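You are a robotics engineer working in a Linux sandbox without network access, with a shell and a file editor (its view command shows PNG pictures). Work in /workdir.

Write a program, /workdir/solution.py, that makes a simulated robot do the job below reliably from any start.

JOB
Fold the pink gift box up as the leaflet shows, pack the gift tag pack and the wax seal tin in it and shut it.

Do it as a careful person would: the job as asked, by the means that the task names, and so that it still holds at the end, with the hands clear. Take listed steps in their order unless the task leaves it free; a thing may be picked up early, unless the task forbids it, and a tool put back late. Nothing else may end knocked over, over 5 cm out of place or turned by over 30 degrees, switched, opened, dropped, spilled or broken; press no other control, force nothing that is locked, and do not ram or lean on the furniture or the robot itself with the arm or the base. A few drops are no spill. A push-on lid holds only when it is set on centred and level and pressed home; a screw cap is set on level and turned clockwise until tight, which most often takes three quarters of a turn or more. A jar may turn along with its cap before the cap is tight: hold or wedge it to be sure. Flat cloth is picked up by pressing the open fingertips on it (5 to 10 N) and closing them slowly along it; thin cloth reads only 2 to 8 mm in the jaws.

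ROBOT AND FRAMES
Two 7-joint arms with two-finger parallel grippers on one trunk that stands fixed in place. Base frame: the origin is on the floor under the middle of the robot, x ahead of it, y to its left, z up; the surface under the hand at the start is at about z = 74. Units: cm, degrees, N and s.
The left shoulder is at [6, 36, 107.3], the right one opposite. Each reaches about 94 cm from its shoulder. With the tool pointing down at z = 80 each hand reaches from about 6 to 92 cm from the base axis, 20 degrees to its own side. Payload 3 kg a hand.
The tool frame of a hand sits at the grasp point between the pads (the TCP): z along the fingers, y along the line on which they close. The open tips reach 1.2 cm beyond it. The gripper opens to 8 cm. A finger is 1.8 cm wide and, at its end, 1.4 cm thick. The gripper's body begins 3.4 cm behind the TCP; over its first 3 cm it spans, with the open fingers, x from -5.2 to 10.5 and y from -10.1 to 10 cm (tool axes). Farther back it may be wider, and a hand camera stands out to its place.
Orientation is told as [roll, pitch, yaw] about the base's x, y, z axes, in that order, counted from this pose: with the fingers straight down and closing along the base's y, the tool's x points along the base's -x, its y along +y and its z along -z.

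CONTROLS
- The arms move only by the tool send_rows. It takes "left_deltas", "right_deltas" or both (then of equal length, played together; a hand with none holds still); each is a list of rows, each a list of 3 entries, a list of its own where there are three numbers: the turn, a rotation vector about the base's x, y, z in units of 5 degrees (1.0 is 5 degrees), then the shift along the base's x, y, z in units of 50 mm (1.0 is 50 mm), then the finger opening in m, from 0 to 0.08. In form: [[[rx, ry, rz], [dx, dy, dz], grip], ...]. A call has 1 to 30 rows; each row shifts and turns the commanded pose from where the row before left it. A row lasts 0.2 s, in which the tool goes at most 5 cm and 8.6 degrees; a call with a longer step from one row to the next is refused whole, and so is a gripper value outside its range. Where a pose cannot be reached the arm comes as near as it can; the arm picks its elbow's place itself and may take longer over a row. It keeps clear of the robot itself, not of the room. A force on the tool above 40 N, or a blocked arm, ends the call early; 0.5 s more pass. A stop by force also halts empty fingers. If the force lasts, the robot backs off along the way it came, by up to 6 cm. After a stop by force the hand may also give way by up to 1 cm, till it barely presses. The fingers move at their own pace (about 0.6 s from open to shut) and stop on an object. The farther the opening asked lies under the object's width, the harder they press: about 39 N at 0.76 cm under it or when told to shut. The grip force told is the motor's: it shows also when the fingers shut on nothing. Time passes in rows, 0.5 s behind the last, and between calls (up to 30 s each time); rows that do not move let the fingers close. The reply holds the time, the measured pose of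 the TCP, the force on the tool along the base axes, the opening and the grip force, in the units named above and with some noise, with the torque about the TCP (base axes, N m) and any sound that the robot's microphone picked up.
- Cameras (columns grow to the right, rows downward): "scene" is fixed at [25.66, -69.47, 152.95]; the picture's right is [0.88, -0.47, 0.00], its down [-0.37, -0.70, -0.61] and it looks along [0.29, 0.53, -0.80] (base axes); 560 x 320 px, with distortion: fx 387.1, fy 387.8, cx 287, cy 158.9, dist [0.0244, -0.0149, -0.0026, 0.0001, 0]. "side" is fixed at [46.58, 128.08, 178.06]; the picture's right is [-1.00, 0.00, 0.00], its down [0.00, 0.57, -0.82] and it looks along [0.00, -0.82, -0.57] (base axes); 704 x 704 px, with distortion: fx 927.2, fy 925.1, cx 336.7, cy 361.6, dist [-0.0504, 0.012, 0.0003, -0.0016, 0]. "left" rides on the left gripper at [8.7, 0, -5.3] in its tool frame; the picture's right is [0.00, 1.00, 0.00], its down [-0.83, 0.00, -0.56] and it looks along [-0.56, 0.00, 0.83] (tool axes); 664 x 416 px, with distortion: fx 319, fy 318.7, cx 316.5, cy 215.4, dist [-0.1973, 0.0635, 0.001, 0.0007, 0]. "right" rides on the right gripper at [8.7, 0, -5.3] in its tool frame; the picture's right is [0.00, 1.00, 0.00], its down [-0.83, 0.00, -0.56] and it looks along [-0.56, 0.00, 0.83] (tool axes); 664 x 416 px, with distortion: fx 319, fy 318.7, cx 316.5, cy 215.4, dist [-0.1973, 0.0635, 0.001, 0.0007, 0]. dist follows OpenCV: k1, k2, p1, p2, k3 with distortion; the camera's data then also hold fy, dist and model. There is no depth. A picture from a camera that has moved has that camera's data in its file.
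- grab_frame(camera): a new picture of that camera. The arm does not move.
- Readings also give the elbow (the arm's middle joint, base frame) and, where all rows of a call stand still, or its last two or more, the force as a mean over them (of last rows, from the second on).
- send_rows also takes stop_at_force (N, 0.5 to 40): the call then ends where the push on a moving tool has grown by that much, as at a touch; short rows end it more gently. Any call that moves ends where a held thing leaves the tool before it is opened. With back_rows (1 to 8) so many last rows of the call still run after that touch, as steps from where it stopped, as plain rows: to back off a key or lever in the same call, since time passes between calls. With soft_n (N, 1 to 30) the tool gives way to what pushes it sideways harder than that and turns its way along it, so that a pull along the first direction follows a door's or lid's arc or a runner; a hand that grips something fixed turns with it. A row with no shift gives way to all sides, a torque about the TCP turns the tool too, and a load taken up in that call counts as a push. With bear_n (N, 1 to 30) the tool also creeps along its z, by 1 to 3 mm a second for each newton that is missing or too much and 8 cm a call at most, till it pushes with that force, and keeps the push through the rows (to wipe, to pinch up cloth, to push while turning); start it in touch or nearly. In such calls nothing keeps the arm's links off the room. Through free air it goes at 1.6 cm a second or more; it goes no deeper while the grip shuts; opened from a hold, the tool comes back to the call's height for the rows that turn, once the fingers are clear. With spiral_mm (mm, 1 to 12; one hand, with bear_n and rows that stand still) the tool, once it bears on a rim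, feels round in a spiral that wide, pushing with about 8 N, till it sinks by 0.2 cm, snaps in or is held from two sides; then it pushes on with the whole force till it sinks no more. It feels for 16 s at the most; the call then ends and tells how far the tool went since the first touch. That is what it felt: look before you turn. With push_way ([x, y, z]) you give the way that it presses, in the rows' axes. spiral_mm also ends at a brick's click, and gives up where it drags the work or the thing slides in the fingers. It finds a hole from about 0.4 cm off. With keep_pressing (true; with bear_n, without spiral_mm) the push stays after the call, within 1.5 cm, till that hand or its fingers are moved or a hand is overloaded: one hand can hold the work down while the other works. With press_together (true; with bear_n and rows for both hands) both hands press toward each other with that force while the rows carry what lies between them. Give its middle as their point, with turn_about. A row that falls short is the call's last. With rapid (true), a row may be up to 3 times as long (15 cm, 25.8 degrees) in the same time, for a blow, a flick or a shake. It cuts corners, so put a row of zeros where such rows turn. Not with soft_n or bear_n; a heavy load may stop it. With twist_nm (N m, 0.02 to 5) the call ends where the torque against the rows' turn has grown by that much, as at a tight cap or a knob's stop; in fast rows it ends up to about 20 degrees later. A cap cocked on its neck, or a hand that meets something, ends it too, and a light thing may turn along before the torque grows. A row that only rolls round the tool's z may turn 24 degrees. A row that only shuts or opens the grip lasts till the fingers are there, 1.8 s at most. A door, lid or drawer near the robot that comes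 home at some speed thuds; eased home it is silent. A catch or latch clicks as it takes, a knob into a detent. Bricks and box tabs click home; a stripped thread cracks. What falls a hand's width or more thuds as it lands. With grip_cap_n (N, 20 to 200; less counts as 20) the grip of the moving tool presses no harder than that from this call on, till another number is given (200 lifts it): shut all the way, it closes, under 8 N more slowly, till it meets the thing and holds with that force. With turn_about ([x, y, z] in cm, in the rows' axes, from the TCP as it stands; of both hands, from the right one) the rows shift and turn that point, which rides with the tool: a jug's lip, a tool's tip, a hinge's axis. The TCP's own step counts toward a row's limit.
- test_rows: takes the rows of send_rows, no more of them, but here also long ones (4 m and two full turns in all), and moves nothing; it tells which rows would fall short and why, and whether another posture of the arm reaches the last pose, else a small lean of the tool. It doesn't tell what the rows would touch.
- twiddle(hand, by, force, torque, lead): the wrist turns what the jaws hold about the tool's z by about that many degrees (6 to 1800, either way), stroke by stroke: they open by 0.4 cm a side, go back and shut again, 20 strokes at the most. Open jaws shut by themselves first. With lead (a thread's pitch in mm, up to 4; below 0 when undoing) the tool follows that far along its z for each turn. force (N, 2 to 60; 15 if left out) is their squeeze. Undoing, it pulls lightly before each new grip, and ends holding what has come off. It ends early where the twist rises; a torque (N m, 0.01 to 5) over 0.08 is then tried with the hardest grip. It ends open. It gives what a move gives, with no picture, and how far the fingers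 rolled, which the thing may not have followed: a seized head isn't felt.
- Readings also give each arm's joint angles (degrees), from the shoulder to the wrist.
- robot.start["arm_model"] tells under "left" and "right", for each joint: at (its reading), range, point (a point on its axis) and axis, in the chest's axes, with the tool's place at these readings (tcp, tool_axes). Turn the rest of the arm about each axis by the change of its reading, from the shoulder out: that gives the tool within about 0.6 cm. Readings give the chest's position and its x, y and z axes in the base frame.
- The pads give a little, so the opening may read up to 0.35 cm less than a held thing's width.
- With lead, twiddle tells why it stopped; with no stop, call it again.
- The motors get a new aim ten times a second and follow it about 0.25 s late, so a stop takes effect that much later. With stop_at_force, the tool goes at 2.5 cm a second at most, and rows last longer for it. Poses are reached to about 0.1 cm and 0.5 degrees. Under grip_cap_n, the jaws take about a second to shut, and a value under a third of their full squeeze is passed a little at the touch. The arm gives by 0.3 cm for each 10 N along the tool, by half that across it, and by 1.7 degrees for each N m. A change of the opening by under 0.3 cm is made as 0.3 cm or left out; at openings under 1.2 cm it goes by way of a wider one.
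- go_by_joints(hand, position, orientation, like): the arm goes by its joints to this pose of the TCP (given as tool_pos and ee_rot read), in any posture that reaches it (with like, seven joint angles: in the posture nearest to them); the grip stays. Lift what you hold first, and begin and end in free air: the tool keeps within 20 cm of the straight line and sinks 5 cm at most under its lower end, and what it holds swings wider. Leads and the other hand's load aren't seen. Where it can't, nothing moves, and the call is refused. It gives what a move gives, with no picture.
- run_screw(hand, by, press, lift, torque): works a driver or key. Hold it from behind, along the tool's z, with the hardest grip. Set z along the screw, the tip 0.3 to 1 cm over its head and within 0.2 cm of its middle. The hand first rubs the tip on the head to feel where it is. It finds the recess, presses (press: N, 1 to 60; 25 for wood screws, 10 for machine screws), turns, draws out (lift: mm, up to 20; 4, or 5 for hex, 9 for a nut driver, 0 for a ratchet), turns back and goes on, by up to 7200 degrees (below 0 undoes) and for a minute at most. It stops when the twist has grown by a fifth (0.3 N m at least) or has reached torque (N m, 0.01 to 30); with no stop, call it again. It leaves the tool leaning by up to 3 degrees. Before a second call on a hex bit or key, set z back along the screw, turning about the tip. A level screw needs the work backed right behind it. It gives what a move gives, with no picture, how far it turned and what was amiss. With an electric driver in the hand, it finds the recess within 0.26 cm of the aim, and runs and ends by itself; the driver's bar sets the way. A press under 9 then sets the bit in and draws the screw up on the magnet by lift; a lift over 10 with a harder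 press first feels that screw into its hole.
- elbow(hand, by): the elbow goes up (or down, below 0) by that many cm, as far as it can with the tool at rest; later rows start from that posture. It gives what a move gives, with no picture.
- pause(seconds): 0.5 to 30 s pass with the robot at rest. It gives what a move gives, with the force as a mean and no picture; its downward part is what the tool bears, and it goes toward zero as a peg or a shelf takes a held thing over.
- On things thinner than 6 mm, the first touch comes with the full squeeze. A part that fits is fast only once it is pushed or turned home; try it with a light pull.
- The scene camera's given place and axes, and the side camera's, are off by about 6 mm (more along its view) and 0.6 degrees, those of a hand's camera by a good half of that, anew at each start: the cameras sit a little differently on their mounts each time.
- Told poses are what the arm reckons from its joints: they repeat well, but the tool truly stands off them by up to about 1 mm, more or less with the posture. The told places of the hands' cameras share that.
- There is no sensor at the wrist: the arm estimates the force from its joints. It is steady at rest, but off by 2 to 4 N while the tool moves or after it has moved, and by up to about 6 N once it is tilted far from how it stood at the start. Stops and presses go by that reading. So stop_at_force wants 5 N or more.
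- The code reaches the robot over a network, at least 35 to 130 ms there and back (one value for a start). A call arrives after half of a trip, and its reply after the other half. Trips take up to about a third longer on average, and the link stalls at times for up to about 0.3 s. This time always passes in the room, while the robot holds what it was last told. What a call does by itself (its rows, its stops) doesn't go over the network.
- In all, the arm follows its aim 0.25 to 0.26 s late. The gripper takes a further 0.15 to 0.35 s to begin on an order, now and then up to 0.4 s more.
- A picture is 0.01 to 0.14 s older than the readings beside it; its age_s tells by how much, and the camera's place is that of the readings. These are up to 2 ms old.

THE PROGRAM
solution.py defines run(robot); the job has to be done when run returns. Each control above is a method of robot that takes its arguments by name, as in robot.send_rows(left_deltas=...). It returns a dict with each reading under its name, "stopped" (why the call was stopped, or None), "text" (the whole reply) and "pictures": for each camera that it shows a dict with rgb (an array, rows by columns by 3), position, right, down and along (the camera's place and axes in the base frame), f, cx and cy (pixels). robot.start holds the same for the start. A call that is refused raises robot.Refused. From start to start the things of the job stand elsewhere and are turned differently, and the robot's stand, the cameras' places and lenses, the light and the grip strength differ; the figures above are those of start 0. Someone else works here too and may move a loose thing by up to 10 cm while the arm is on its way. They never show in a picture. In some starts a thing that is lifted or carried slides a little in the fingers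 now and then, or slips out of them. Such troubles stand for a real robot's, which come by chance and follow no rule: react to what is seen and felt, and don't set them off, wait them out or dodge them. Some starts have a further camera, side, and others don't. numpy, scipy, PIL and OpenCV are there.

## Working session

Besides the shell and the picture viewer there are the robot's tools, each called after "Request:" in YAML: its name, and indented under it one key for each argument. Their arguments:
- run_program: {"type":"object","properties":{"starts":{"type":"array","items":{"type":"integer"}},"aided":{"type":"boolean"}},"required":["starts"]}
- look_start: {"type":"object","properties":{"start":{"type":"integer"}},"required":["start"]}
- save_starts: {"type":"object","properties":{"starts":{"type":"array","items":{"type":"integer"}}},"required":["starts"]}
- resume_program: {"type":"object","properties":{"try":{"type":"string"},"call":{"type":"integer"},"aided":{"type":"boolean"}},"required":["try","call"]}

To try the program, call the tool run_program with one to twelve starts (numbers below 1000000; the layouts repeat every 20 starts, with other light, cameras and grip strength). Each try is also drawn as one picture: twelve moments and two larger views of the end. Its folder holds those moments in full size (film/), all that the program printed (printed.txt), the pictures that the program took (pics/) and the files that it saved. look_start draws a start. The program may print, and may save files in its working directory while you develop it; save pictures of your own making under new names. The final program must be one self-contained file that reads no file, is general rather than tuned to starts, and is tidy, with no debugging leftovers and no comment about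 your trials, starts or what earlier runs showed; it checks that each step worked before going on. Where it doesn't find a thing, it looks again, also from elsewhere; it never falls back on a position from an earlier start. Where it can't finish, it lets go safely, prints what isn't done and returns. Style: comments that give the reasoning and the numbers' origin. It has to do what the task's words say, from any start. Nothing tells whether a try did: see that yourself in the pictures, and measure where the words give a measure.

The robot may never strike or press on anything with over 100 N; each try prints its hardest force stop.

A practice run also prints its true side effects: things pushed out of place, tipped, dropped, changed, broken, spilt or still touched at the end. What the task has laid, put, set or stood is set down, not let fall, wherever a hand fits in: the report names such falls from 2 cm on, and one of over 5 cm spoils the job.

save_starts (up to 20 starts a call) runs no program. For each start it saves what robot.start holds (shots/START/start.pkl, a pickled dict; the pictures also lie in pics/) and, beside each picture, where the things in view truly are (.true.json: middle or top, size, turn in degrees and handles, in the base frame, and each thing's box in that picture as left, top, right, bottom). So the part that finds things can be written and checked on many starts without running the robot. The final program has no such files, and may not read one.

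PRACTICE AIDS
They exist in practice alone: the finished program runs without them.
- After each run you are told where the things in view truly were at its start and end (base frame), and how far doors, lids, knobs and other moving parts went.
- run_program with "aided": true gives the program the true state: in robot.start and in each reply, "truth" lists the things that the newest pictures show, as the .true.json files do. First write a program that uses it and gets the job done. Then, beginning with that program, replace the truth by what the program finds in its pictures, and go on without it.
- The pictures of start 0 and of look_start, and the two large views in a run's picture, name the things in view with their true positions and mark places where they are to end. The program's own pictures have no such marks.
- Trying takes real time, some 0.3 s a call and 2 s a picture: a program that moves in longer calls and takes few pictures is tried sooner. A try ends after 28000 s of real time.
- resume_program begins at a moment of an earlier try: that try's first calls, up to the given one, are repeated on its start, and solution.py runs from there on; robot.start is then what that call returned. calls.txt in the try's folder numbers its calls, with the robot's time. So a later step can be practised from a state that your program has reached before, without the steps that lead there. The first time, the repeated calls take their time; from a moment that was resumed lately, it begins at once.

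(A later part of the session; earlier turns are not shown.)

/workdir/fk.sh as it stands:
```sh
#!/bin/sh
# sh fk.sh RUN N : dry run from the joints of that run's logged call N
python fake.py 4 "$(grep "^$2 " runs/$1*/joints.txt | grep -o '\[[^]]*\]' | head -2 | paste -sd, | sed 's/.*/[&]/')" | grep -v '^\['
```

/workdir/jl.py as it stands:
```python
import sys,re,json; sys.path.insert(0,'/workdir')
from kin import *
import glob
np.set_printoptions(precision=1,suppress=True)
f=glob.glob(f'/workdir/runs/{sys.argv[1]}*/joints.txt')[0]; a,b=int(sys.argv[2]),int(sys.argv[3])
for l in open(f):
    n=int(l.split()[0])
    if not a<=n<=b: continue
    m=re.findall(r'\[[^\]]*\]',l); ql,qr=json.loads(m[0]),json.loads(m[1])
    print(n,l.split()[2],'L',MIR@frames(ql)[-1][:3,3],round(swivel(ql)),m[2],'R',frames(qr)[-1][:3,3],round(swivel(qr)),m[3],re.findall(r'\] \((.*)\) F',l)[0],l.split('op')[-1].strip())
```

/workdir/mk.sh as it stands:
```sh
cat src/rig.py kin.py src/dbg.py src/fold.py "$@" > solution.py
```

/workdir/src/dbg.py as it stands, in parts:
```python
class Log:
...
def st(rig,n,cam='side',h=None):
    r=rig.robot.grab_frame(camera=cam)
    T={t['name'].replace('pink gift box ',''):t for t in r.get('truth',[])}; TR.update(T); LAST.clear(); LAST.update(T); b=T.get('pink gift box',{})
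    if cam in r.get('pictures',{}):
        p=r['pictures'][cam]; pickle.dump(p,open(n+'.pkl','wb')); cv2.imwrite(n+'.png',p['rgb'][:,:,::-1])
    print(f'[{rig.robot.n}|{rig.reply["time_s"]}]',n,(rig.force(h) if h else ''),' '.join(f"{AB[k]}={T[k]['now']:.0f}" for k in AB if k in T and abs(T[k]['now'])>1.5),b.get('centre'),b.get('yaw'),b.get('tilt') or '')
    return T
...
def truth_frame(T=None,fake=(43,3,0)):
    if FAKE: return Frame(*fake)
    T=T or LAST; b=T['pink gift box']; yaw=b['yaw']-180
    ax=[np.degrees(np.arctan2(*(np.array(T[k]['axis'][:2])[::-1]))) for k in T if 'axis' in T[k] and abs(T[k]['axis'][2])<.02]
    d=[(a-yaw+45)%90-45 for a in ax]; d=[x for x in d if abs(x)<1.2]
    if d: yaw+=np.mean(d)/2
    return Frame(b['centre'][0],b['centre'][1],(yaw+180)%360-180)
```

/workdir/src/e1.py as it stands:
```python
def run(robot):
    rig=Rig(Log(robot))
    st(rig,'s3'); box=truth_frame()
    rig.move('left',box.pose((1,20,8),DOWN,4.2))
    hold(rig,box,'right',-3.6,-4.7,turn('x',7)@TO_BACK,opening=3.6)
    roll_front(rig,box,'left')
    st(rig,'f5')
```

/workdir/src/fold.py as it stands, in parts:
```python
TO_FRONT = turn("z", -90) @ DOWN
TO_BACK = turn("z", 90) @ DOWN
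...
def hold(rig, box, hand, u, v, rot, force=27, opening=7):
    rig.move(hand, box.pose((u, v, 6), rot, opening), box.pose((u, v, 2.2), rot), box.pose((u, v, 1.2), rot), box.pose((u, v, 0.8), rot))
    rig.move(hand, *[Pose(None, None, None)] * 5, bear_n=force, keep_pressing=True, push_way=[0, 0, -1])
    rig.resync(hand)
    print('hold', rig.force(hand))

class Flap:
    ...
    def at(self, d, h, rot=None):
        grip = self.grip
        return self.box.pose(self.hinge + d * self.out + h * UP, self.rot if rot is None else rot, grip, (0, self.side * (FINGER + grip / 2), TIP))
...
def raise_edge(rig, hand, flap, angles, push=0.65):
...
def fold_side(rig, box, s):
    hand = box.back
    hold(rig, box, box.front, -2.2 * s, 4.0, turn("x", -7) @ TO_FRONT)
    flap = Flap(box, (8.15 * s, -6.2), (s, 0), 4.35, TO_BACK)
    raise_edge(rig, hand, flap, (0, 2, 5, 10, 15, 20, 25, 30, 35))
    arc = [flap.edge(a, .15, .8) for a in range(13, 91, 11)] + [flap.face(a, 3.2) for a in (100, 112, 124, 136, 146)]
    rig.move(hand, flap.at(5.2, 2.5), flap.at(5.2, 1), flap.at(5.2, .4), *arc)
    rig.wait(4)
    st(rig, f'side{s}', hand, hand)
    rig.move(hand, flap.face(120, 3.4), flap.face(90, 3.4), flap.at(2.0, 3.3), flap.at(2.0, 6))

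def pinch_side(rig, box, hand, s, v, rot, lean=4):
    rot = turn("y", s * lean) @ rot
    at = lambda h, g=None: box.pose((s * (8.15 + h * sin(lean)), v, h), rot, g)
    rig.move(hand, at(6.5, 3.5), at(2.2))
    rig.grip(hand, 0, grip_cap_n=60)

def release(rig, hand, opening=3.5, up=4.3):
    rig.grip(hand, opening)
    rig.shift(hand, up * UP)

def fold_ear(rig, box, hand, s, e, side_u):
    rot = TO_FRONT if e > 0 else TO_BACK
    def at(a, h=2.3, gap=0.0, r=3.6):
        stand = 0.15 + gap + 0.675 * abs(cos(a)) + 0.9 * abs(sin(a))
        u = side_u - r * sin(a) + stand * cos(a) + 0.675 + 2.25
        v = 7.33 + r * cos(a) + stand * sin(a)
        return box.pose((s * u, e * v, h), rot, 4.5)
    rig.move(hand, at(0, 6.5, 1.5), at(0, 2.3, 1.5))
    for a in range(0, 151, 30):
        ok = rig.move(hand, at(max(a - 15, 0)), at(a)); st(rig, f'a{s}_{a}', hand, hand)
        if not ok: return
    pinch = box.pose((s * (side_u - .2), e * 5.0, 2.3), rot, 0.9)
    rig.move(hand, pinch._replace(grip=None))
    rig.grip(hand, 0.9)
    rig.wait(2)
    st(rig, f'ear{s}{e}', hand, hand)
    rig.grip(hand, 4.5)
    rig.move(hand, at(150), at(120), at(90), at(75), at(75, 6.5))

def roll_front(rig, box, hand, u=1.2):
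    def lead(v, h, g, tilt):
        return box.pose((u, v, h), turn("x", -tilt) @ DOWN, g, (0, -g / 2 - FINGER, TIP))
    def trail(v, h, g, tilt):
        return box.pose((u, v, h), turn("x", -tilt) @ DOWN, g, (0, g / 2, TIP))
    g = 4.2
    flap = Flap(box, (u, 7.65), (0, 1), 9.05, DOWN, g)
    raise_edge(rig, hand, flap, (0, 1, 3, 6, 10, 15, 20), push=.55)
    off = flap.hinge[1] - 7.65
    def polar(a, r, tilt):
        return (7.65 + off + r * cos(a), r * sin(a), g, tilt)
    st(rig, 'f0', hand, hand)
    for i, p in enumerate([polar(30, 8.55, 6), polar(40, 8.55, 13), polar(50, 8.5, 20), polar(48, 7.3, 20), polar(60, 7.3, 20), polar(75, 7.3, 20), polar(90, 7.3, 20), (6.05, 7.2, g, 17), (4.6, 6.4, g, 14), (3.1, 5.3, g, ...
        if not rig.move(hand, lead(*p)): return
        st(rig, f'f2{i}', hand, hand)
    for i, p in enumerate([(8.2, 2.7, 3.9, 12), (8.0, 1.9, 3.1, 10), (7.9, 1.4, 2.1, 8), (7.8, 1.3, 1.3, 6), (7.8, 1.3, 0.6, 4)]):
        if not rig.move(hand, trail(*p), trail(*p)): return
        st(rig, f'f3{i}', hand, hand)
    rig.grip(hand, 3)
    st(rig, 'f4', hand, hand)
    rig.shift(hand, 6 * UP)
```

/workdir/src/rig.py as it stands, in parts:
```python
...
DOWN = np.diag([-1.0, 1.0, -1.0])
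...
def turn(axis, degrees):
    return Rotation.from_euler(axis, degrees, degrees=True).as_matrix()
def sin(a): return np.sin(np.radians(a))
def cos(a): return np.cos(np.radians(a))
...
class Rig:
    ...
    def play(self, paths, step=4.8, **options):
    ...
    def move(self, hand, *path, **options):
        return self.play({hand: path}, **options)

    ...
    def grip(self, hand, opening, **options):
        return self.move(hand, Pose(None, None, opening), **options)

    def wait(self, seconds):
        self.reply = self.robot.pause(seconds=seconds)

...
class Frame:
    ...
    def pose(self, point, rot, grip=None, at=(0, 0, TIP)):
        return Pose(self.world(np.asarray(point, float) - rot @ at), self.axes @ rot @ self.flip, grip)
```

Request:
resume_program:
  try: "022_start4"
  call: 95
  aided: true

```text
start 4: the program ran to its end; ended at 169 s after 44 calls; force stops 0; side effects: gift box is still touched; picture: runs/025_start4/film.png
truly, at the start (base frame, cm): pink gift box middle [47.8, -7.8, 74.1], turned -180.0 degrees; gift tag pack middle [37.2, 15.1, 74.8], turned -24.0 degrees; pink gift box inside top [47.8, -8.0, 74.3], turned -180.0 degrees; wax seal tin middle [51.5, 15.2, 74.8], turned -75.0 degrees; pink gift box back wall middle [47.8, -17.6, 74.1], turned to -0.0 degrees (shut 90.0, open 0.0); pink gift box lid middle [47.9, -26.9, 74.1], turned to 0.0 degrees (shut 90.0, open 0.0); pink gift box left back ear middle [58.1, -17.5, 74.1], turned to 0.0 degrees (shut 90.0, open 0.0); pink gift box left lid wing middle [57.2, -27.1, 74.1], turned to 0.0 degrees (shut 90.0, open 0.0); pink gift box right back ear middle [37.5, -17.6, 74.1], turned to 0.0 degrees (shut 90.0, open 0.0); pink gift box right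 lid wing middle [38.6, -27.3, 74.1], turned to 0.0 degrees (shut 90.0, open 0.0); pink gift box lid flap middle [48.0, -35.8, 74.1], turned to 0.0 degrees (shut 90.0, open 0.0); pink gift box left side middle [58.1, -7.7, 74.1], turned to 0.0 degrees (shut 90.0, open 0.0); pink gift box right side middle [37.4, -7.9, 74.1], turned to 0.0 degrees (shut 90.0, open 0.0); pink gift box front wall middle [47.7, 2.0, 74.1], turned to -0.0 degrees (shut 90.0, open 0.0); pink gift box left front ear middle [58.0, 2.3, 74.1], turned to -0.0 degrees (shut 90.0, open 0.0); pink gift box wall top middle [47.7, 4.5, 74.1], turned to -0.0 degrees (shut 90.0, open 0.0)
truly, at the end (base frame, cm): pink gift box middle [43.1, 2.9, 74.1], turned 180.0 degrees; gift tag pack middle [44.0, 40.0, 74.8], turned 90.0 degrees; pink gift box inside top [43.1, 2.7, 74.3], turned 180.0 degrees; wax seal tin middle [55.0, 38.0, 74.8], turned -75.0 degrees; pink gift box back wall middle [43.0, -6.9, 74.1], turned to 0.3 degrees (shut 90.0, open 0.0); pink gift box right side middle [34.5, 2.9, 76.3], turned to 79.2 degrees (shut 90.0, open 0.0); pink gift box right back ear middle [34.5, -6.8, 76.2], turned to -0.6 degrees (shut 90.0, open 0.0); pink gift box left front ear middle [49.1, 9.8, 76.8], turned to 97.2 degrees (shut 90.0, open 0.0); pink gift box front wall middle [43.1, 12.7, 74.4], turned to 6.9 degrees (shut 90.0, open 0.0); pink gift box right front ear middle [37.2, 9.8, 76.8], turned to 98.4 degrees (shut 90.0, open 0.0); pink gift box wall top middle [43.2, 15.2, 74.7], turned to 4.7 degrees (shut 90.0, open 0.0); pink gift box inner wall middle [43.2, 17.6, 75.2], turned to -1.3 degrees (shut 90.0, open 0.0); pink gift box left side middle [51.7, 2.8, 76.3], turned to 78.8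 degrees (shut 90.0, open 0.0); pink gift box left back ear middle [51.6, -6.9, 76.2], turned to -0.8 degrees (shut 90.0, open 0.0); pink gift box lid middle [43.0, -16.2, 74.2], turned to -0.2 degrees (shut 90.0, open 0.0); pink gift box right lid wing middle [33.6, -16.5, 74.2], turned to 0.1 degrees (shut 90.0, open 0.0)
truly, parts that move: pink gift box back wall turns from 90 (shut) to 0 (open) degrees: -0 at the start, -0 to 0.3 on the way, 0.3 at the end; pink gift box lid turns from 90 (shut) to 0 (open) degrees: 0 at the start, -0.2 to 0 on the way, -0.2 at the end; pink gift box left back ear turns from 90 (shut) to 0 (open) degrees: 0 at the start, -0.8 to 0 on the way, -0.8 at the end; pink gift box left lid wing turns from 90 (shut) to 0 (open) degrees: 0 at the start, 0 to 0 on the way, 0 at the end; pink gift box right back ear turns from 90 (shut) to 0 (open) degrees: 0 at the start, -0.6 to 0 on the way, -0.6 at the end; pink gift box right lid wing turns from 90 (shut) to 0 (open) degrees: 0 at the start, 0 to 0.1 on the way, 0.1 at the end; pink gift box lid flap turns from 90 (shut) to 0 (open) degrees: 0 at the start, 0 to 0 on the way, 0 at the end; pink gift box left side turns from 90 (shut) to 0 (open) degrees: 0 at the start, 0 to 78.8 on the way, 78.8 at the end
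[1|135.2] s3  Ls=79 Rs=79 Lfe=97 Rfe=98 [43.0, 2.8, 74.2] 180.0 
hold [-3.5 -6.1 26. ]
edge off 0.25 h 0.02
[10|149.8] f0 [ 2.3  7.  -1. ] Ls=79 Rs=79 Lfe=97 Rfe=98 FW=10 WT=11 IW=10 [43.1, 2.8, 74.1] 180.0 
[12|150.9] f20 [0.5 6.  0. ] Ls=79 Rs=79 Lfe=97 Rfe=98 FW=16 WT=15 IW=13 [43.1, 2.8, 74.1] 180.0 
[14|151.9] f21 [0.4 5.5 1.5] Ls=79 Rs=79 Lfe=97 Rfe=98 FW=22 WT=20 IW=14 [43.1, 2.8, 74.1] 180.0 
[16|153.0] f22 [-0.5  0.7  0.4] Ls=79 Rs=79 Lfe=97 Rfe=98 FW=7 WT=5 [43.1, 2.8, 74.1] 180.0 
[18|153.9] f23 [ 0.  -1.1  0.9] Ls=79 Rs=79 Lfe=97 Rfe=98 FW=7 WT=5 [43.1, 2.8, 74.1] 180.0 
[20|154.9] f24 [ 0.8 -1.7 -0.3] Ls=79 Rs=79 Lfe=97 Rfe=98 FW=7 WT=5 [43.1, 2.8, 74.1] 180.0 
[22|155.8] f25 [ 0.1 -0.1 -0.7] Ls=79 Rs=79 Lfe=97 Rfe=98 FW=7 WT=5 [43.1, 2.8, 74.1] 180.0 
[24|156.8] f26 [0.8 0.6 0.1] Ls=79 Rs=79 Lfe=97 Rfe=98 FW=7 WT=5 [43.1, 2.8, 74.1] 180.0 
[26|157.7] f27 [ 1.  -0.2  0.2] Ls=79 Rs=79 Lfe=97 Rfe=98 FW=7 WT=5 [43.1, 2.9, 74.1] 180.0 
[28|158.7] f28 [ 0.7 -0.4  0.2] Ls=79 Rs=79 Lfe=97 Rfe=98 FW=7 WT=5 [43.1, 2.9, 74.1] 180.0 
[30|159.6] f29 [-0.5 -0.5 -0.5] Ls=79 Rs=79 Lfe=97 Rfe=98 FW=7 WT=5 [43.1, 2.9, 74.1] 180.0 
[32|161.3] f30 [-0.7 -0.8 -0.6] Ls=79 Rs=79 Lfe=97 Rfe=98 FW=7 WT=5 [43.1, 2.9, 74.1] 180.0 
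[34|162.4] f31 [-0.9 -1.4  0.9] Ls=79 Rs=79 Lfe=97 Rfe=98 FW=7 WT=5 [43.1, 2.9, 74.1] 180.0 
[36|164.0] f32 [-0.4 -0.7 -0.6] Ls=79 Rs=79 Lfe=97 Rfe=98 FW=7 WT=5 [43.1, 2.9, 74.1] 180.0 
[38|165.7] f33 [-1.  -1.6 -1.4] Ls=79 Rs=79 Lfe=97 Rfe=98 FW=7 WT=5 [43.1, 2.9, 74.1] 180.0 
[40|166.8] f34 [ 0.1 -1.8 -0.9] Ls=79 Rs=79 Lfe=97 Rfe=98 FW=7 WT=5 [43.1, 2.9, 74.1] 180.0 
[42|168.1] f4 [ 0.1 -1.4 -1.1] Ls=79 Rs=79 Lfe=97 Rfe=98 FW=7 WT=5 [43.1, 2.9, 74.1] 180.0 
[44|169.3] f5  Ls=79 Rs=79 Lfe=97 Rfe=98 FW=7 WT=5 [43.1, 2.9, 74.1] 180.0
```

```bash
cd /workdir && python - <<'E'
s=open('src/fold.py').read()
i=s.index("    raise_edge(rig, hand, flap, (0, 1, 3, 6, 10, 15, 20), push=.55)")
j=s.index("    for i, p in enumerate([(8.2, 2.7")
s=s[:i]+'''    raise_edge(rig, hand, flap, (0, 1, 3, 6, 10, 15, 20, 25, 30, 35, 40), push=.65)
    st(rig, 'f0', hand, hand)
    off = flap.hinge[1] - 7.65
    def polar(a, r, tilt, below=1.1):
        return lead(7.65 + off + r * cos(a) - below * sin(tilt), r * sin(a) - below * cos(tilt), g, tilt)
    rig.move(hand, lead(17.5, 4, g, 8), lead(17.5, 1, g, 8), lead(17.3, .3, g, 8))
    st(rig, 'f1', hand, hand)
    path = [polar(9, 8.9, 8), polar(14, 8.75, 10), polar(20, 8.65, 12)] + [polar(a, 8.55, 12) for a in range(30, 100, 10)] + [lead(*p, g, 12) for p in [(6.05, 7.2), (4.6, 6.4), (3.1, 5.3)]]
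    for i in range(0, len(path), 2):
        if not rig.move(hand, *path[i:i + 2]): return
        st(rig, f'f2{i}', hand, hand)
'''+s[j:]
open('src/fold.py','w').write(s)
E
sh mk.sh src/e1.py; sh fk.sh 022 50 | head -3
```

```text
hold [0 0 0]
edge off -0.02 h -0.21
      call 25 ['left'] gap (1.4, (8, 6), (8, 15)) ikerr 0.00
```

Request:
resume_program:
  try: "022_start4"
  call: 95
  aided: true

```text
start 4: the program ran to its end; ended at 153 s after 14 calls; force stops 1, the hardest at 40 N; side effects: gift box is still touched; picture: runs/026_start4/film.png
truly, at the start (base frame, cm): pink gift box middle [47.8, -7.8, 74.1], turned -180.0 degrees; gift tag pack middle [37.2, 15.1, 74.8], turned -24.0 degrees; pink gift box inside top [47.8, -8.0, 74.3], turned -180.0 degrees; wax seal tin middle [51.5, 15.2, 74.8], turned -75.0 degrees; pink gift box back wall middle [47.8, -17.6, 74.1], turned to -0.0 degrees (shut 90.0, open 0.0); pink gift box lid middle [47.9, -26.9, 74.1], turned to 0.0 degrees (shut 90.0, open 0.0); pink gift box left back ear middle [58.1, -17.5, 74.1], turned to 0.0 degrees (shut 90.0, open 0.0); pink gift box left lid wing middle [57.2, -27.1, 74.1], turned to 0.0 degrees (shut 90.0, open 0.0); pink gift box right back ear middle [37.5, -17.6, 74.1], turned to 0.0 degrees (shut 90.0, open 0.0); pink gift box right lid wing middle [38.6, -27.3, 74.1], turned to 0.0 degrees (shut 90.0, open 0.0); pink gift box lid flap middle [48.0, -35.8, 74.1], turned to 0.0 degrees (shut 90.0, open 0.0); pink gift box left side middle [58.1, -7.7, 74.1], turned to 0.0 degrees (shut 90.0, open 0.0); pink gift box right side middle [37.4, -7.9, 74.1], turned to 0.0 degrees (shut 90.0, open 0.0); pink gift box front wall middle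 [47.7, 2.0, 74.1], turned to -0.0 degrees (shut 90.0, open 0.0); pink gift box left front ear middle [58.0, 2.3, 74.1], turned to -0.0 degrees (shut 90.0, open 0.0); pink gift box wall top middle [47.7, 4.5, 74.1], turned to -0.0 degrees (shut 90.0, open 0.0)
truly, at the end (base frame, cm): pink gift box middle [43.0, 2.7, 74.1], turned 180.0 degrees; gift tag pack middle [44.0, 40.0, 74.8], turned 90.0 degrees; pink gift box inside top [43.0, 2.5, 74.3], turned 180.0 degrees; wax seal tin middle [55.0, 38.0, 74.8], turned -75.0 degrees; pink gift box inner wall middle [43.1, 17.4, 74.9], turned to -0.5 degrees (shut 90.0, open 0.0); pink gift box back wall middle [43.0, -7.1, 74.2], turned to 0.1 degrees (shut 90.0, open 0.0); pink gift box right side middle [34.5, 2.7, 76.3], turned to 79.2 degrees (shut 90.0, open 0.0); pink gift box right back ear middle [34.4, -7.0, 76.2], turned to -0.6 degrees (shut 90.0, open 0.0); pink gift box wall top middle [43.1, 15.0, 74.6], turned to 1.3 degrees (shut 90.0, open 0.0); pink gift box front wall middle [43.1, 12.5, 74.4], turned to 5.9 degrees (shut 90.0, open 0.0); pink gift box right front ear middle [37.1, 9.7, 76.8], turned to 98.4 degrees (shut 90.0, open 0.0); pink gift box left side middle [51.6, 2.6, 76.3], turned to 78.8 degrees (shut 90.0, open 0.0); pink gift box left back ear middle [51.6, -7.1, 76.2], turned to -0.8 degrees (shut 90.0, open 0.0); pink gift box left front ear middle [49.0, 9.6, 76.8], turned to 97.2 degrees (shut 90.0, open 0.0); pink gift box lid middle [42.9, -16.4, 74.2], turned to -0.1 degrees (shut 90.0, open 0.0); pink gift box right lid wing middle [33.6, -16.7, 74.2], turned to 0.1 degrees (shut 90.0, open 0.0)
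truly, parts that move: pink gift box back wall turns from 90 (shut) to 0 (open) degrees: -0 at the start, -0 to 0.3 on the way, 0.1 at the end; pink gift box lid turns from 90 (shut) to 0 (open) degrees: 0 at the start, -0.2 to 0 on the way, -0.1 at the end; pink gift box left back ear turns from 90 (shut) to 0 (open) degrees: 0 at the start, -0.8 to 0 on the way, -0.8 at the end; pink gift box left lid wing turns from 90 (shut) to 0 (open) degrees: 0 at the start, 0 to 0 on the way, 0 at the end; pink gift box right back ear turns from 90 (shut) to 0 (open) degrees: 0 at the start, -0.6 to 0 on the way, -0.6 at the end; pink gift box right lid wing turns from 90 (shut) to 0 (open) degrees: 0 at the start, 0 to 0.1 on the way, 0.1 at the end; pink gift box lid flap turns from 90 (shut) to 0 (open) degrees: 0 at the start, 0 to 0 on the way, 0 at the end; pink gift box left side turns from 90 (shut) to 0 (open) degrees: 0 at the start, 0 to 78.8 on the way, 78.8 at the end
[1|135.2] s3  Ls=79 Rs=79 Lfe=97 Rfe=98 [43.0, 2.8, 74.2] 180.0 
hold [-1.3 -3.7 25.2]
edge off 0.22 h 0.06
[10|150.6] f0 [ 1.9  3.6 -0.8] Ls=79 Rs=79 Lfe=97 Rfe=98 FW=26 WT=16 IW=14 [43.0, 2.8, 74.1] 180.0 
[12|151.9] f1 [-0.8  2.9 19.4] Ls=79 Rs=79 Lfe=97 Rfe=98 FW=6 [43.0, 2.8, 74.1] 180.0 
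  STOP stopped in row 2 (left hand): the force on the tool passed its limit at 40 N (the readings are from after the stop); the commanded pose is now the mea
[14|153.2] f5  Ls=79 Rs=79 Lfe=97 Rfe=98 FW=6 [43.0, 2.7, 74.1] 180.0
```

```bash
cd /workdir && python - <<'E'
s=open('src/fold.py').read()
s=s.replace("lead(17.5, 4, g, 8), lead(17.5, 1, g, 8), lead(17.3, .3, g, 8))","lead(17.5, 4, g, 0), lead(17.5, 1, g, 0), lead(17.3, .25, g, 0))")
s=s.replace("[polar(9, 8.9, 8), polar(14, 8.75, 10), polar(20, 8.65, 12)]","[polar(8, 8.8, 0), polar(13, 8.65, 3), polar(20, 8.55, 8)]").replace("below=1.1","below=1.0")
s=s.replace("(0, 1, 3, 6, 10, 15, 20, 25, 30, 35, 40), push=.65","(0, 1, 3, 6, 10, 15, 20, 25, 30, 35, 40), push=.8")
open('src/fold.py','w').write(s)
E
sh mk.sh src/e1.py; sh fk.sh 022 50 | head -3
```

```text
hold [0 0 0]
edge off -0.02 h -0.21
      call 25 ['left'] gap (1.4, (8, 6), (8, 15)) ikerr 0.00
```

Request:
resume_program:
  try: "022_start4"
  call: 95
  aided: true

```text
start 4: the program ran to its end; ended at 163 s after 30 calls; force stops 1, the hardest at 41 N; side effects: gift box is still touched; gift box inner is still touched; picture: runs/027_start4/film.png
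truly, at the start (base frame, cm): pink gift box middle [47.8, -7.8, 74.1], turned -180.0 degrees; gift tag pack middle [37.2, 15.1, 74.8], turned -24.0 degrees; pink gift box inside top [47.8, -8.0, 74.3], turned -180.0 degrees; wax seal tin middle [51.5, 15.2, 74.8], turned -75.0 degrees; pink gift box back wall middle [47.8, -17.6, 74.1], turned to -0.0 degrees (shut 90.0, open 0.0); pink gift box lid middle [47.9, -26.9, 74.1], turned to 0.0 degrees (shut 90.0, open 0.0); pink gift box left back ear middle [58.1, -17.5, 74.1], turned to 0.0 degrees (shut 90.0, open 0.0); pink gift box left lid wing middle [57.2, -27.1, 74.1], turned to 0.0 degrees (shut 90.0, open 0.0); pink gift box right back ear middle [37.5, -17.6, 74.1], turned to 0.0 degrees (shut 90.0, open 0.0); pink gift box right lid wing middle [38.6, -27.3, 74.1], turned to 0.0 degrees (shut 90.0, open 0.0); pink gift box lid flap middle [48.0, -35.8, 74.1], turned to 0.0 degrees (shut 90.0, open 0.0); pink gift box left side middle [58.1, -7.7, 74.1], turned to 0.0 degrees (shut 90.0, open 0.0); pink gift box right side middle [37.4, -7.9, 74.1], turned to 0.0 degrees (shut 90.0, open 0.0); pink gift box front wall middle [47.7, 2.0, 74.1], turned to -0.0 degrees (shut 90.0, open 0.0); pink gift box left front ear middle [58.0, 2.3, 74.1], turned to -0.0 degrees (shut 90.0, open 0.0); pink gift box wall top middle [47.7, 4.5, 74.1], turned to -0.0 degrees (shut 90.0, open 0.0)
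truly, at the end (base frame, cm): pink gift box middle [43.1, 2.8, 74.1], turned 179.0 degrees; gift tag pack middle [44.0, 40.0, 74.8], turned 90.0 degrees; pink gift box inside top [43.1, 2.6, 74.3], turned 179.0 degrees; wax seal tin middle [55.0, 38.0, 74.8], turned -75.0 degrees; pink gift box wall top middle [43.2, 10.4, 78.7], turned to 43.1 degrees (shut 90.0, open 0.0); pink gift box inner wall middle [43.2, 8.1, 78.6], turned to 59.1 degrees (shut 90.0, open 0.0); pink gift box front wall middle [43.2, 10.5, 76.3], turned to 86.7 degrees (shut 90.0, open 0.0); pink gift box left front ear middle [49.0, 9.8, 76.7], turned to 93.3 degrees (shut 90.0, open 0.0); pink gift box back wall middle [43.0, -7.1, 74.2], turned to 0.1 degrees (shut 90.0, open 0.0); pink gift box right side middle [34.7, 2.9, 76.3], turned to 81.4 degrees (shut 90.0, open 0.0); pink gift box right back ear middle [34.5, -6.9, 76.3], turned to -0.6 degrees (shut 90.0, open 0.0); pink gift box right front ear middle [37.4, 10.0, 76.7], turned to 93.1 degrees (shut 90.0, open 0.0); pink gift box left side middle [51.6, 2.7, 76.3], turned to 81.4 degrees (shut 90.0, open 0.0); pink gift box left back ear middle [51.5, -7.1, 76.3], turned to -0.8 degrees (shut 90.0, open 0.0); pink gift box lid middle [42.9, -16.4, 74.2], turned to -0.1 degrees (shut 90.0, open 0.0); pink gift box right lid wing middle [33.6, -16.5, 74.2], turned to 0.1 degrees (shut 90.0, open 0.0)
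truly, parts that move: pink gift box back wall turns from 90 (shut) to 0 (open) degrees: -0 at the start, -0 to 0.3 on the way, 0.1 at the end; pink gift box lid turns from 90 (shut) to 0 (open) degrees: 0 at the start, -0.2 to 0 on the way, -0.1 at the end; pink gift box left back ear turns from 90 (shut) to 0 (open) degrees: 0 at the start, -0.8 to 0 on the way, -0.8 at the end; pink gift box left lid wing turns from 90 (shut) to 0 (open) degrees: 0 at the start, 0 to 0 on the way, 0 at the end; pink gift box right back ear turns from 90 (shut) to 0 (open) degrees: 0 at the start, -0.6 to 0 on the way, -0.6 at the end; pink gift box right lid wing turns from 90 (shut) to 0 (open) degrees: 0 at the start, 0 to 0.1 on the way, 0.1 at the end; pink gift box lid flap turns from 90 (shut) to 0 (open) degrees: 0 at the start, 0 to 0 on the way, 0 at the end; pink gift box left side turns from 90 (shut) to 0 (open) degrees: 0 at the start, 0 to 81.9 on the way, 81.4 at the end
[1|135.2] s3  Ls=79 Rs=79 Lfe=97 Rfe=98 [43.0, 2.8, 74.2] 180.0 
hold [-3.7 -5.9 26.2]
edge off 0.22 h -0.01
[10|150.5] f0 [ 0.8 -0.5 -2.4] Ls=79 Rs=79 Lfe=97 Rfe=98 FW=4 WT=3 [43.1, 2.8, 74.1] 179.0 
[12|152.0] f1 [-0.1 -0.7 -0.4] Ls=79 Rs=79 Lfe=97 Rfe=98 FW=4 WT=3 [43.1, 2.8, 74.1] 180.0 
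[14|153.1] f20 [-1.2  7.   0.4] Ls=79 Rs=79 Lfe=97 Rfe=98 FW=6 WT=5 [43.1, 2.8, 74.1] 179.0 
[16|154.3] f22 [0.5 7.8 3. ] Ls=79 Rs=79 Lfe=97 Rfe=98 FW=11 WT=18 IW=12 [43.1, 2.8, 74.1] 179.0 
[18|155.4] f24 [3.  4.1 1.4] Ls=79 Rs=79 Lfe=97 Rfe=98 FW=24 WT=33 IW=15 [43.1, 2.8, 74.1] 179.0 
[20|156.5] f26 [1.3 2.6 1.1] Ls=79 Rs=79 Lfe=97 Rfe=98 FW=41 WT=44 IW=12 [43.1, 2.8, 74.1] 179.0 
[22|157.7] f28 [0.9 1.4 3.2] Ls=79 Rs=79 Lfe=97 Rfe=98 FW=63 WT=47 IW=11 [43.1, 2.8, 74.1] 179.0 
[24|158.8] f210 [0.7 0.6 3. ] Ls=79 Rs=79 Lfe=97 Rfe=98 FW=84 WT=58 IW=11 [43.1, 2.8, 74.1] 179.0 
[26|159.7] f212 [-0.9  7.2  7.9] Ls=81 Rs=81 Lfe=107 Rfe=106 FW=93 WT=55 IW=21 [43.1, 2.8, 74.1] 179.0 
  SHORT 27 left 1.1 ["left joints allow a turn about the tool's z of: [290.0, -30.0]"]
[28|161.3] f30 [-2.6  7.8 26.2] Ls=82 Rs=82 Lfe=104 Rfe=104 FW=92 WT=41 IW=56 [43.1, 2.8, 74.1] 179.0 
  STOP stopped in row 2 (left hand): the force on the tool passed its limit at 41 N (the readings are from after the stop); the commanded pose is now the mea
[30|162.4] f5  Ls=81 Rs=81 Lfe=93 Rfe=93 FW=87 WT=43 IW=59 [43.1, 2.8, 74.1] 179.0
```

```bash
cd /workdir && cat > mont.py <<'E'
import sys,cv2,numpy as np,glob
run=glob.glob(f'/workdir/runs/{sys.argv[1]}*')[0]; names=sys.argv[2].split(','); 
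crop=list(map(int,sys.argv[3].split(','))) if len(sys.argv)>3 and sys.argv[3]!='-' else None; sc=float(sys.argv[4]) if len(sys.argv)>4 else 1; cols=int(sys.argv[5]) if len(sys.argv)>5 else 2
ims=[]
for n in names:
    i=cv2.imread(f'{run}/{n}.png')
    if crop: i=i[crop[1]:crop[3],crop[0]:crop[2]]
    i=cv2.resize(i,None,fx=sc,fy=sc,interpolation=cv2.INTER_CUBIC); cv2.putText(i,n,(4,14),0,.5,(255,255,255),2); cv2.putText(i,n,(4,14),0,.5,(0,0,0),1); ims.append(i)
H=max(i.shape[0] for i in ims); W=max(i.shape[1] for i in ims)
ims=[cv2.copyMakeBorder(i,0,H-i.shape[0],0,W-i.shape[1],0) for i in ims]
while len(ims)%cols: ims.append(np.zeros_like(ims[0]))
cv2.imwrite('/workdir/tmp/o.png',np.vstack([np.hstack(ims[k:k+cols]) for k in range(0,len(ims),cols)]))
E
python mont.py 027 f28,f210,f212,f30 - 1 2
```

```text
(no output)
```

View /workdir/tmp/o.png

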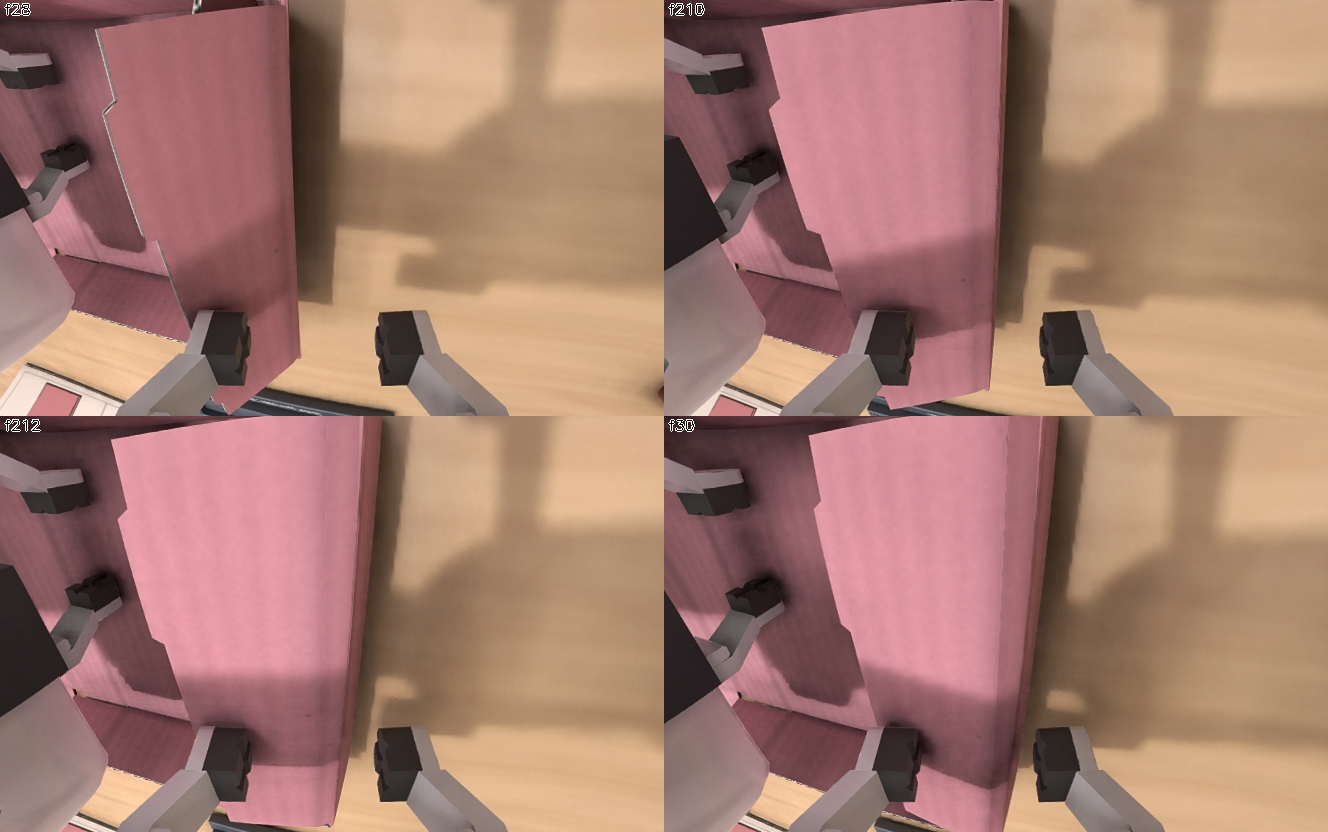

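```bash
cd /workdir && head -18 runs/018_start4/calls.txt | tr '\n' ';'; python jl.py 018 13 16
python - <<'E'
s=open('src/fold.py').read()
s=s.replace("for a in (100, 112, 124, 136, 146)]","for a in (100, 112, 124, 136, 146, 156, 164)]")
i=s.index("    for a in range(0, 151, 30):\n        ok"); j=s.index("    rig.wait(2)")
s=s[:i]+'''    pinch = box.pose((s * (side_u - .65), e * 5.0, 2.3), rot, 1.8)
    rig.move(hand, *[at(a) for a in range(0, 151, 15)], pinch._replace(grip=None))
    rig.grip(hand, 1.8)
'''+s[j:]
open('src/fold.py','w').write(s)
E
cat > src/e1.py <<'E'
def run(robot):
    rig=Rig(Log(robot)); st(rig,'s0')
    b=truth_frame(fake=(47.8,-7.8,0)); box=Frame(43,3,0)
    rig.play({'left':[b.pose((2,10,10),TO_FRONT,7)],'right':[b.pose((-14,-8,8),TO_BACK,0)]})
    fold_side(rig,b,-1)
    rig.play({'left':[b.pose((2,5,6),TO_FRONT),b.pose((2,25,10),TO_FRONT)],'right':[b.pose((-8.3,-5,6),TO_BACK,3.5)]})
    st(rig,'s1')
    rig.move('right',b.pose((-8.3,-5,2.2),TO_BACK)); rig.grip('right',0,grip_cap_n=40)
    rig.move('right',box.pose((-8.15,-5,2.2),TO_BACK),step=2); rig.grip('right',3.5)
    rig.move('right',box.pose((-8.15,-5,6.5),TO_BACK),box.pose((14,-8,6.5),TO_BACK,0))
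    st(rig,'s2'); box=truth_frame()
    fold_side(rig,box,1)
    rig.play({'left':[box.pose((0,4,6.5),TO_FRONT),box.pose((12,11,6.5),TO_FRONT,4.5)],'right':[box.pose((8,-7,6.5),TO_BACK,3.5)]})
    st(rig,'s3'); box=truth_frame()
    for s in (1,-1):
        pinch_side(rig,box,'right',s,-6.3,TO_BACK)
        fold_ear(rig,box,'left',s,1,8.3)
        release(rig,'right')
    st(rig,'s4'); box=truth_frame()
    rig.move('left',box.pose((1,20,8),DOWN,4.2))
    hold(rig,box,'right',-3.6,-4.7,turn('x',7)@TO_BACK,opening=3.6)
    roll_front(rig,box,'left')
    st(rig,'f5')
E
sed -i 's/35, 40), push=.8/35, 40), push=.6/' src/fold.py; sh mk.sh src/e1.py; sh fk.sh 018 14 | tail -3
```

```text
1 0.2 s grab_frame;2 3.1 s send_rows;3 6.2 s elbow;4 9.2 s elbow;5 12.2 s send_rows;6 14.0 s send_rows;7 18.2 s send_rows;8 19.4 s send_rows;9 20.4 s send_rows;10 22.8 s send_rows;11 24.6 s send_rows;12 27.0 s send_rows;13 28.2 s send_rows;14 29.2 s send_rows;15 32.2 s send_rows;16 34.5 s send_rows;17 36.1 s send_rows;18 37.5 s send_rows;13 28.2 L [55.  38.  75.5] 33 [0.2, -0.7, 0.2] R [ 48. -20.  90.] 32 [0.1, -1.1, -1.2] 45.4, (8, 13), (8, 14) 7.5 0.0
14 29.2 L [55.  38.  83.5] 32 [0.6, -0.7, -1.5] R [ 48. -20.  90.] 32 [0.2, -0.7, -0.3] 44.1, (8, 13), (8, 14) 7.5 0.0
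15 32.2 L [49.9  2.3 85.2] 41 [-0.1, -1.7, -1.6] R [ 33.7 -15.8  83.3] 22 [0.1, 0.0, -1.3] 11.8, (8, 14), (8, 7) 7.0 0.0
16 34.5 L [50.1 -3.6 76. ] 46 [0.2, 0.4, -0.1] R [ 33.7 -15.8  83.3] 22 [0.1, 0.6, -1.7] 8.8, (8, 13), (8, 14) 7.0 0.0
      call 93 ['left'] gap (0.4, (8, 6), (8, 14)) ikerr 0.02
      call 95 ['left'] gap (0.8, (8, 6), (8, 15)) ikerr 0.00
time 110.60000000000035
```

Request:
resume_program:
  try: "018_start4"
  call: 14
  aided: true

```text
start 4: the program ran to its end; ended at 162 s after 96 calls; force stops 2, the hardest at 40 N; side effects: gift box is still touched; gift box inner is still touched; picture: runs/028_start4/film.png
truly, at the start (base frame, cm): pink gift box middle [47.8, -7.8, 74.1], turned -180.0 degrees; gift tag pack middle [37.2, 15.1, 74.8], turned -24.0 degrees; pink gift box inside top [47.8, -8.0, 74.3], turned -180.0 degrees; wax seal tin middle [51.5, 15.2, 74.8], turned -75.0 degrees; pink gift box back wall middle [47.8, -17.6, 74.1], turned to -0.0 degrees (shut 90.0, open 0.0); pink gift box lid middle [47.9, -26.9, 74.1], turned to 0.0 degrees (shut 90.0, open 0.0); pink gift box left back ear middle [58.1, -17.5, 74.1], turned to 0.0 degrees (shut 90.0, open 0.0); pink gift box left lid wing middle [57.2, -27.1, 74.1], turned to 0.0 degrees (shut 90.0, open 0.0); pink gift box right back ear middle [37.5, -17.6, 74.1], turned to 0.0 degrees (shut 90.0, open 0.0); pink gift box right lid wing middle [38.6, -27.3, 74.1], turned to 0.0 degrees (shut 90.0, open 0.0); pink gift box lid flap middle [48.0, -35.8, 74.1], turned to 0.0 degrees (shut 90.0, open 0.0); pink gift box left side middle [58.1, -7.7, 74.1], turned to 0.0 degrees (shut 90.0, open 0.0); pink gift box right side middle [37.4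, -7.9, 74.1], turned to 0.0 degrees (shut 90.0, open 0.0); pink gift box front wall middle [47.7, 2.0, 74.1], turned to -0.0 degrees (shut 90.0, open 0.0); pink gift box left front ear middle [58.0, 2.3, 74.1], turned to -0.0 degrees (shut 90.0, open 0.0); pink gift box wall top middle [47.7, 4.5, 74.1], turned to -0.0 degrees (shut 90.0, open 0.0)
truly, at the end (base frame, cm): pink gift box middle [44.2, -11.4, 74.1], turned -176.0 degrees; gift tag pack middle [44.0, 40.0, 74.8], turned 90.0 degrees; pink gift box inside top [44.2, -11.5, 74.3], turned -176.0 degrees; wax seal tin middle [55.0, 38.0, 74.8], turned -75.0 degrees; pink gift box inner wall middle [43.8, -6.4, 80.7], turned to 1.3 degrees (shut 90.0, open 0.0); pink gift box wall top middle [43.7, -5.4, 78.5], turned to 2.7 degrees (shut 90.0, open 0.0); pink gift box back wall middle [44.9, -21.2, 74.1], turned to 0.3 degrees (shut 90.0, open 0.0); pink gift box front wall middle [43.7, -4.5, 76.2], turned to 110.9 degrees (shut 90.0, open 0.0); pink gift box right side middle [33.9, -12.1, 74.1], turned to 0.2 degrees (shut 90.0, open 0.0); pink gift box right back ear middle [34.6, -21.8, 74.2], turned to 0.5 degrees (shut 90.0, open 0.0); pink gift box left front ear middle [53.7, -0.6, 74.2], turned to 0.4 degrees (shut 90.0, open 0.0); pink gift box right front ear middle [33.2, -2.1, 74.2], turned to 0.4 degrees (shut 90.0, open 0.0); pink gift box left back ear middle [55.1, -20.4, 74.2], turned to 0.3 degrees (shut 90.0, open 0.0); pink gift box left side middle [54.5, -10.6, 74.2], turned to 0.0 degrees (shut 90.0, open 0.0); pink gift box lid middle [45.5, -30.5, 74.2], turned to -0.2 degrees (shut 90.0, open 0.0); pink gift box right lid wing middle [36.2, -31.4, 74.2], turned to 0.0 degrees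 (shut 90.0, open 0.0)
truly, parts that move: pink gift box back wall turns from 90 (shut) to 0 (open) degrees: -0 at the start, -0.1 to 0.3 on the way, 0.3 at the end; pink gift box lid turns from 90 (shut) to 0 (open) degrees: 0 at the start, -0.2 to 0 on the way, -0.2 at the end; pink gift box left back ear turns from 90 (shut) to 0 (open) degrees: 0 at the start, 0 to 0.3 on the way, 0.3 at the end; pink gift box left lid wing turns from 90 (shut) to 0 (open) degrees: 0 at the start, 0 to 0 on the way, 0 at the end; pink gift box right back ear turns from 90 (shut) to 0 (open) degrees: 0 at the start, 0 to 0.5 on the way, 0.5 at the end; pink gift box right lid wing turns from 90 (shut) to 0 (open) degrees: 0 at the start, 0 to 0 on the way, 0 at the end; pink gift box lid flap turns from 90 (shut) to 0 (open) degrees: 0 at the start, 0 to 0 on the way, 0 at the end; pink gift box left side turns from 90 (shut) to 0 (open) degrees: 0 at the start, -0.1 to 0.1 on the way, 0 at the end
a turn about the tool's z of: [180.0, -200.0]", "right joints allow a turn about the tool's z of: [210.0, -180.0]", 'stops so far: 1, the hardest at 40 N']
[34|91.7] s3   [48.0, -7.9, 74.2] -180.0 
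  SHORT 37 left 2.4 ["left joints allow a turn about the tool's z of: [180.0, -200.0]", 'stops so far: 1, the hardest at 40 N']
  SHORT 38 left 2.3 ["left joints allow a turn about the tool's z of: [190.0, -170.0]", 'stops so far: 1, the hardest at 40 N']
  SHORT 39 left 2.2 ["left joints allow a turn about the tool's z of: [190.0, -170.0]", 'stops so far: 1, the hardest at 40 N']
[41|102.5] ear11 [3.1 6.  2.6]  [44.2, -12.5, 74.2] -178.0 
  SHORT 42 left 2.3 ["left joints allow a turn about the tool's z of: [190.0, -170.0]", 'stops so far: 1, the hardest at 40 N']
  SHORT 43 left 2.5 ["left joints allow a turn about the tool's z of: [190.0, -200.0]", 'stops so far: 1, the hardest at 40 N']
  STOP stopped in row 6 (left hand): the force on the tool passed its limit at 40 N (the readings are from after the stop); the commanded pose is now the mea
[52|120.1] ear-11 [-0.1 -1.1 -0.9]  [44.0, -11.2, 74.2] -175.0 
[57|125.1] s4   [44.0, -11.2, 74.2] -175.0 
hold [-4.3 -1.9 26.3]
edge off 0.24 h 0.0
[66|140.8] f0 [-0.8  2.7 -0.7] FW=32 WT=12 IW=10 [44.0, -11.2, 74.1] -175.0 
[68|142.1] f1 [ 0.1 -0.2 -0.7] FW=9 [44.0, -11.2, 74.1] -175.0 
[70|143.2] f20 [-0.1  4.2 -0.9] FW=14 [44.0, -11.2, 74.1] -175.0 
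[72|144.3] f22 [-0.6  4.5  0.5] FW=24 WT=6 IW=6 [44.0, -11.2, 74.1] -175.0 
[74|145.5] f24 [ 1.6  3.4 -0.2] FW=39 WT=12 IW=10 [44.1, -11.2, 74.1] -175.0 
[76|146.6] f26 [-0.1  1.3 -1.5] FW=63 WT=8 IW=7 [44.1, -11.2, 74.1] -175.0 
[78|147.8] f28 [ 0.3  1.6 -2.5] FW=87 WT=6 IW=5 [44.1, -11.2, 74.1] -175.0 
[80|148.9] f210 [ 0.7  1.  -0.5] FW=114 WT=5 IW=4 [44.1, -11.2, 74.1] -175.0 
[82|149.9] f212 [-0.8  1.3 -1.5] FW=130 WT=5 IW=4 [44.1, -11.2, 74.1] -175.0 
[84|151.5] f30 [-0.7 -0.2  2.3] FW=140 WT=4 IW=3 [44.1, -11.2, 74.1] -175.0 
[86|153.1] f31 [ 1.1 -4.7 10.1] FW=142 WT=11 IW=6 [44.1, -11.2, 74.1] -175.0 
  SHORT 87 left 1.1 ["left joints allow a turn about the tool's z of: [300.0, -110.0]", 'stops so far: 2, the hardest at 40 N']
[88|154.8] f32 [ 0.  -5.8 19. ] FW=142 WT=9 [44.1, -11.2, 74.1] -175.0 
[90|156.4] f33 [-1.  -2.5 16.8] FW=141 WT=3 [44.1, -11.2, 74.1] -175.0 
[92|158.1] f34 [ 0.3 -2.2 13. ] FW=140 WT=3 [44.1, -11.2, 74.1] -175.0 
[94|160.6] f4 [ 0.3 11.4  3.3] FW=141 WT=3 [44.2, -11.4, 74.1] -176.0 
[96|161.8] f5  FW=111 WT=3 [44.2, -11.4, 74.1] -176.0
```

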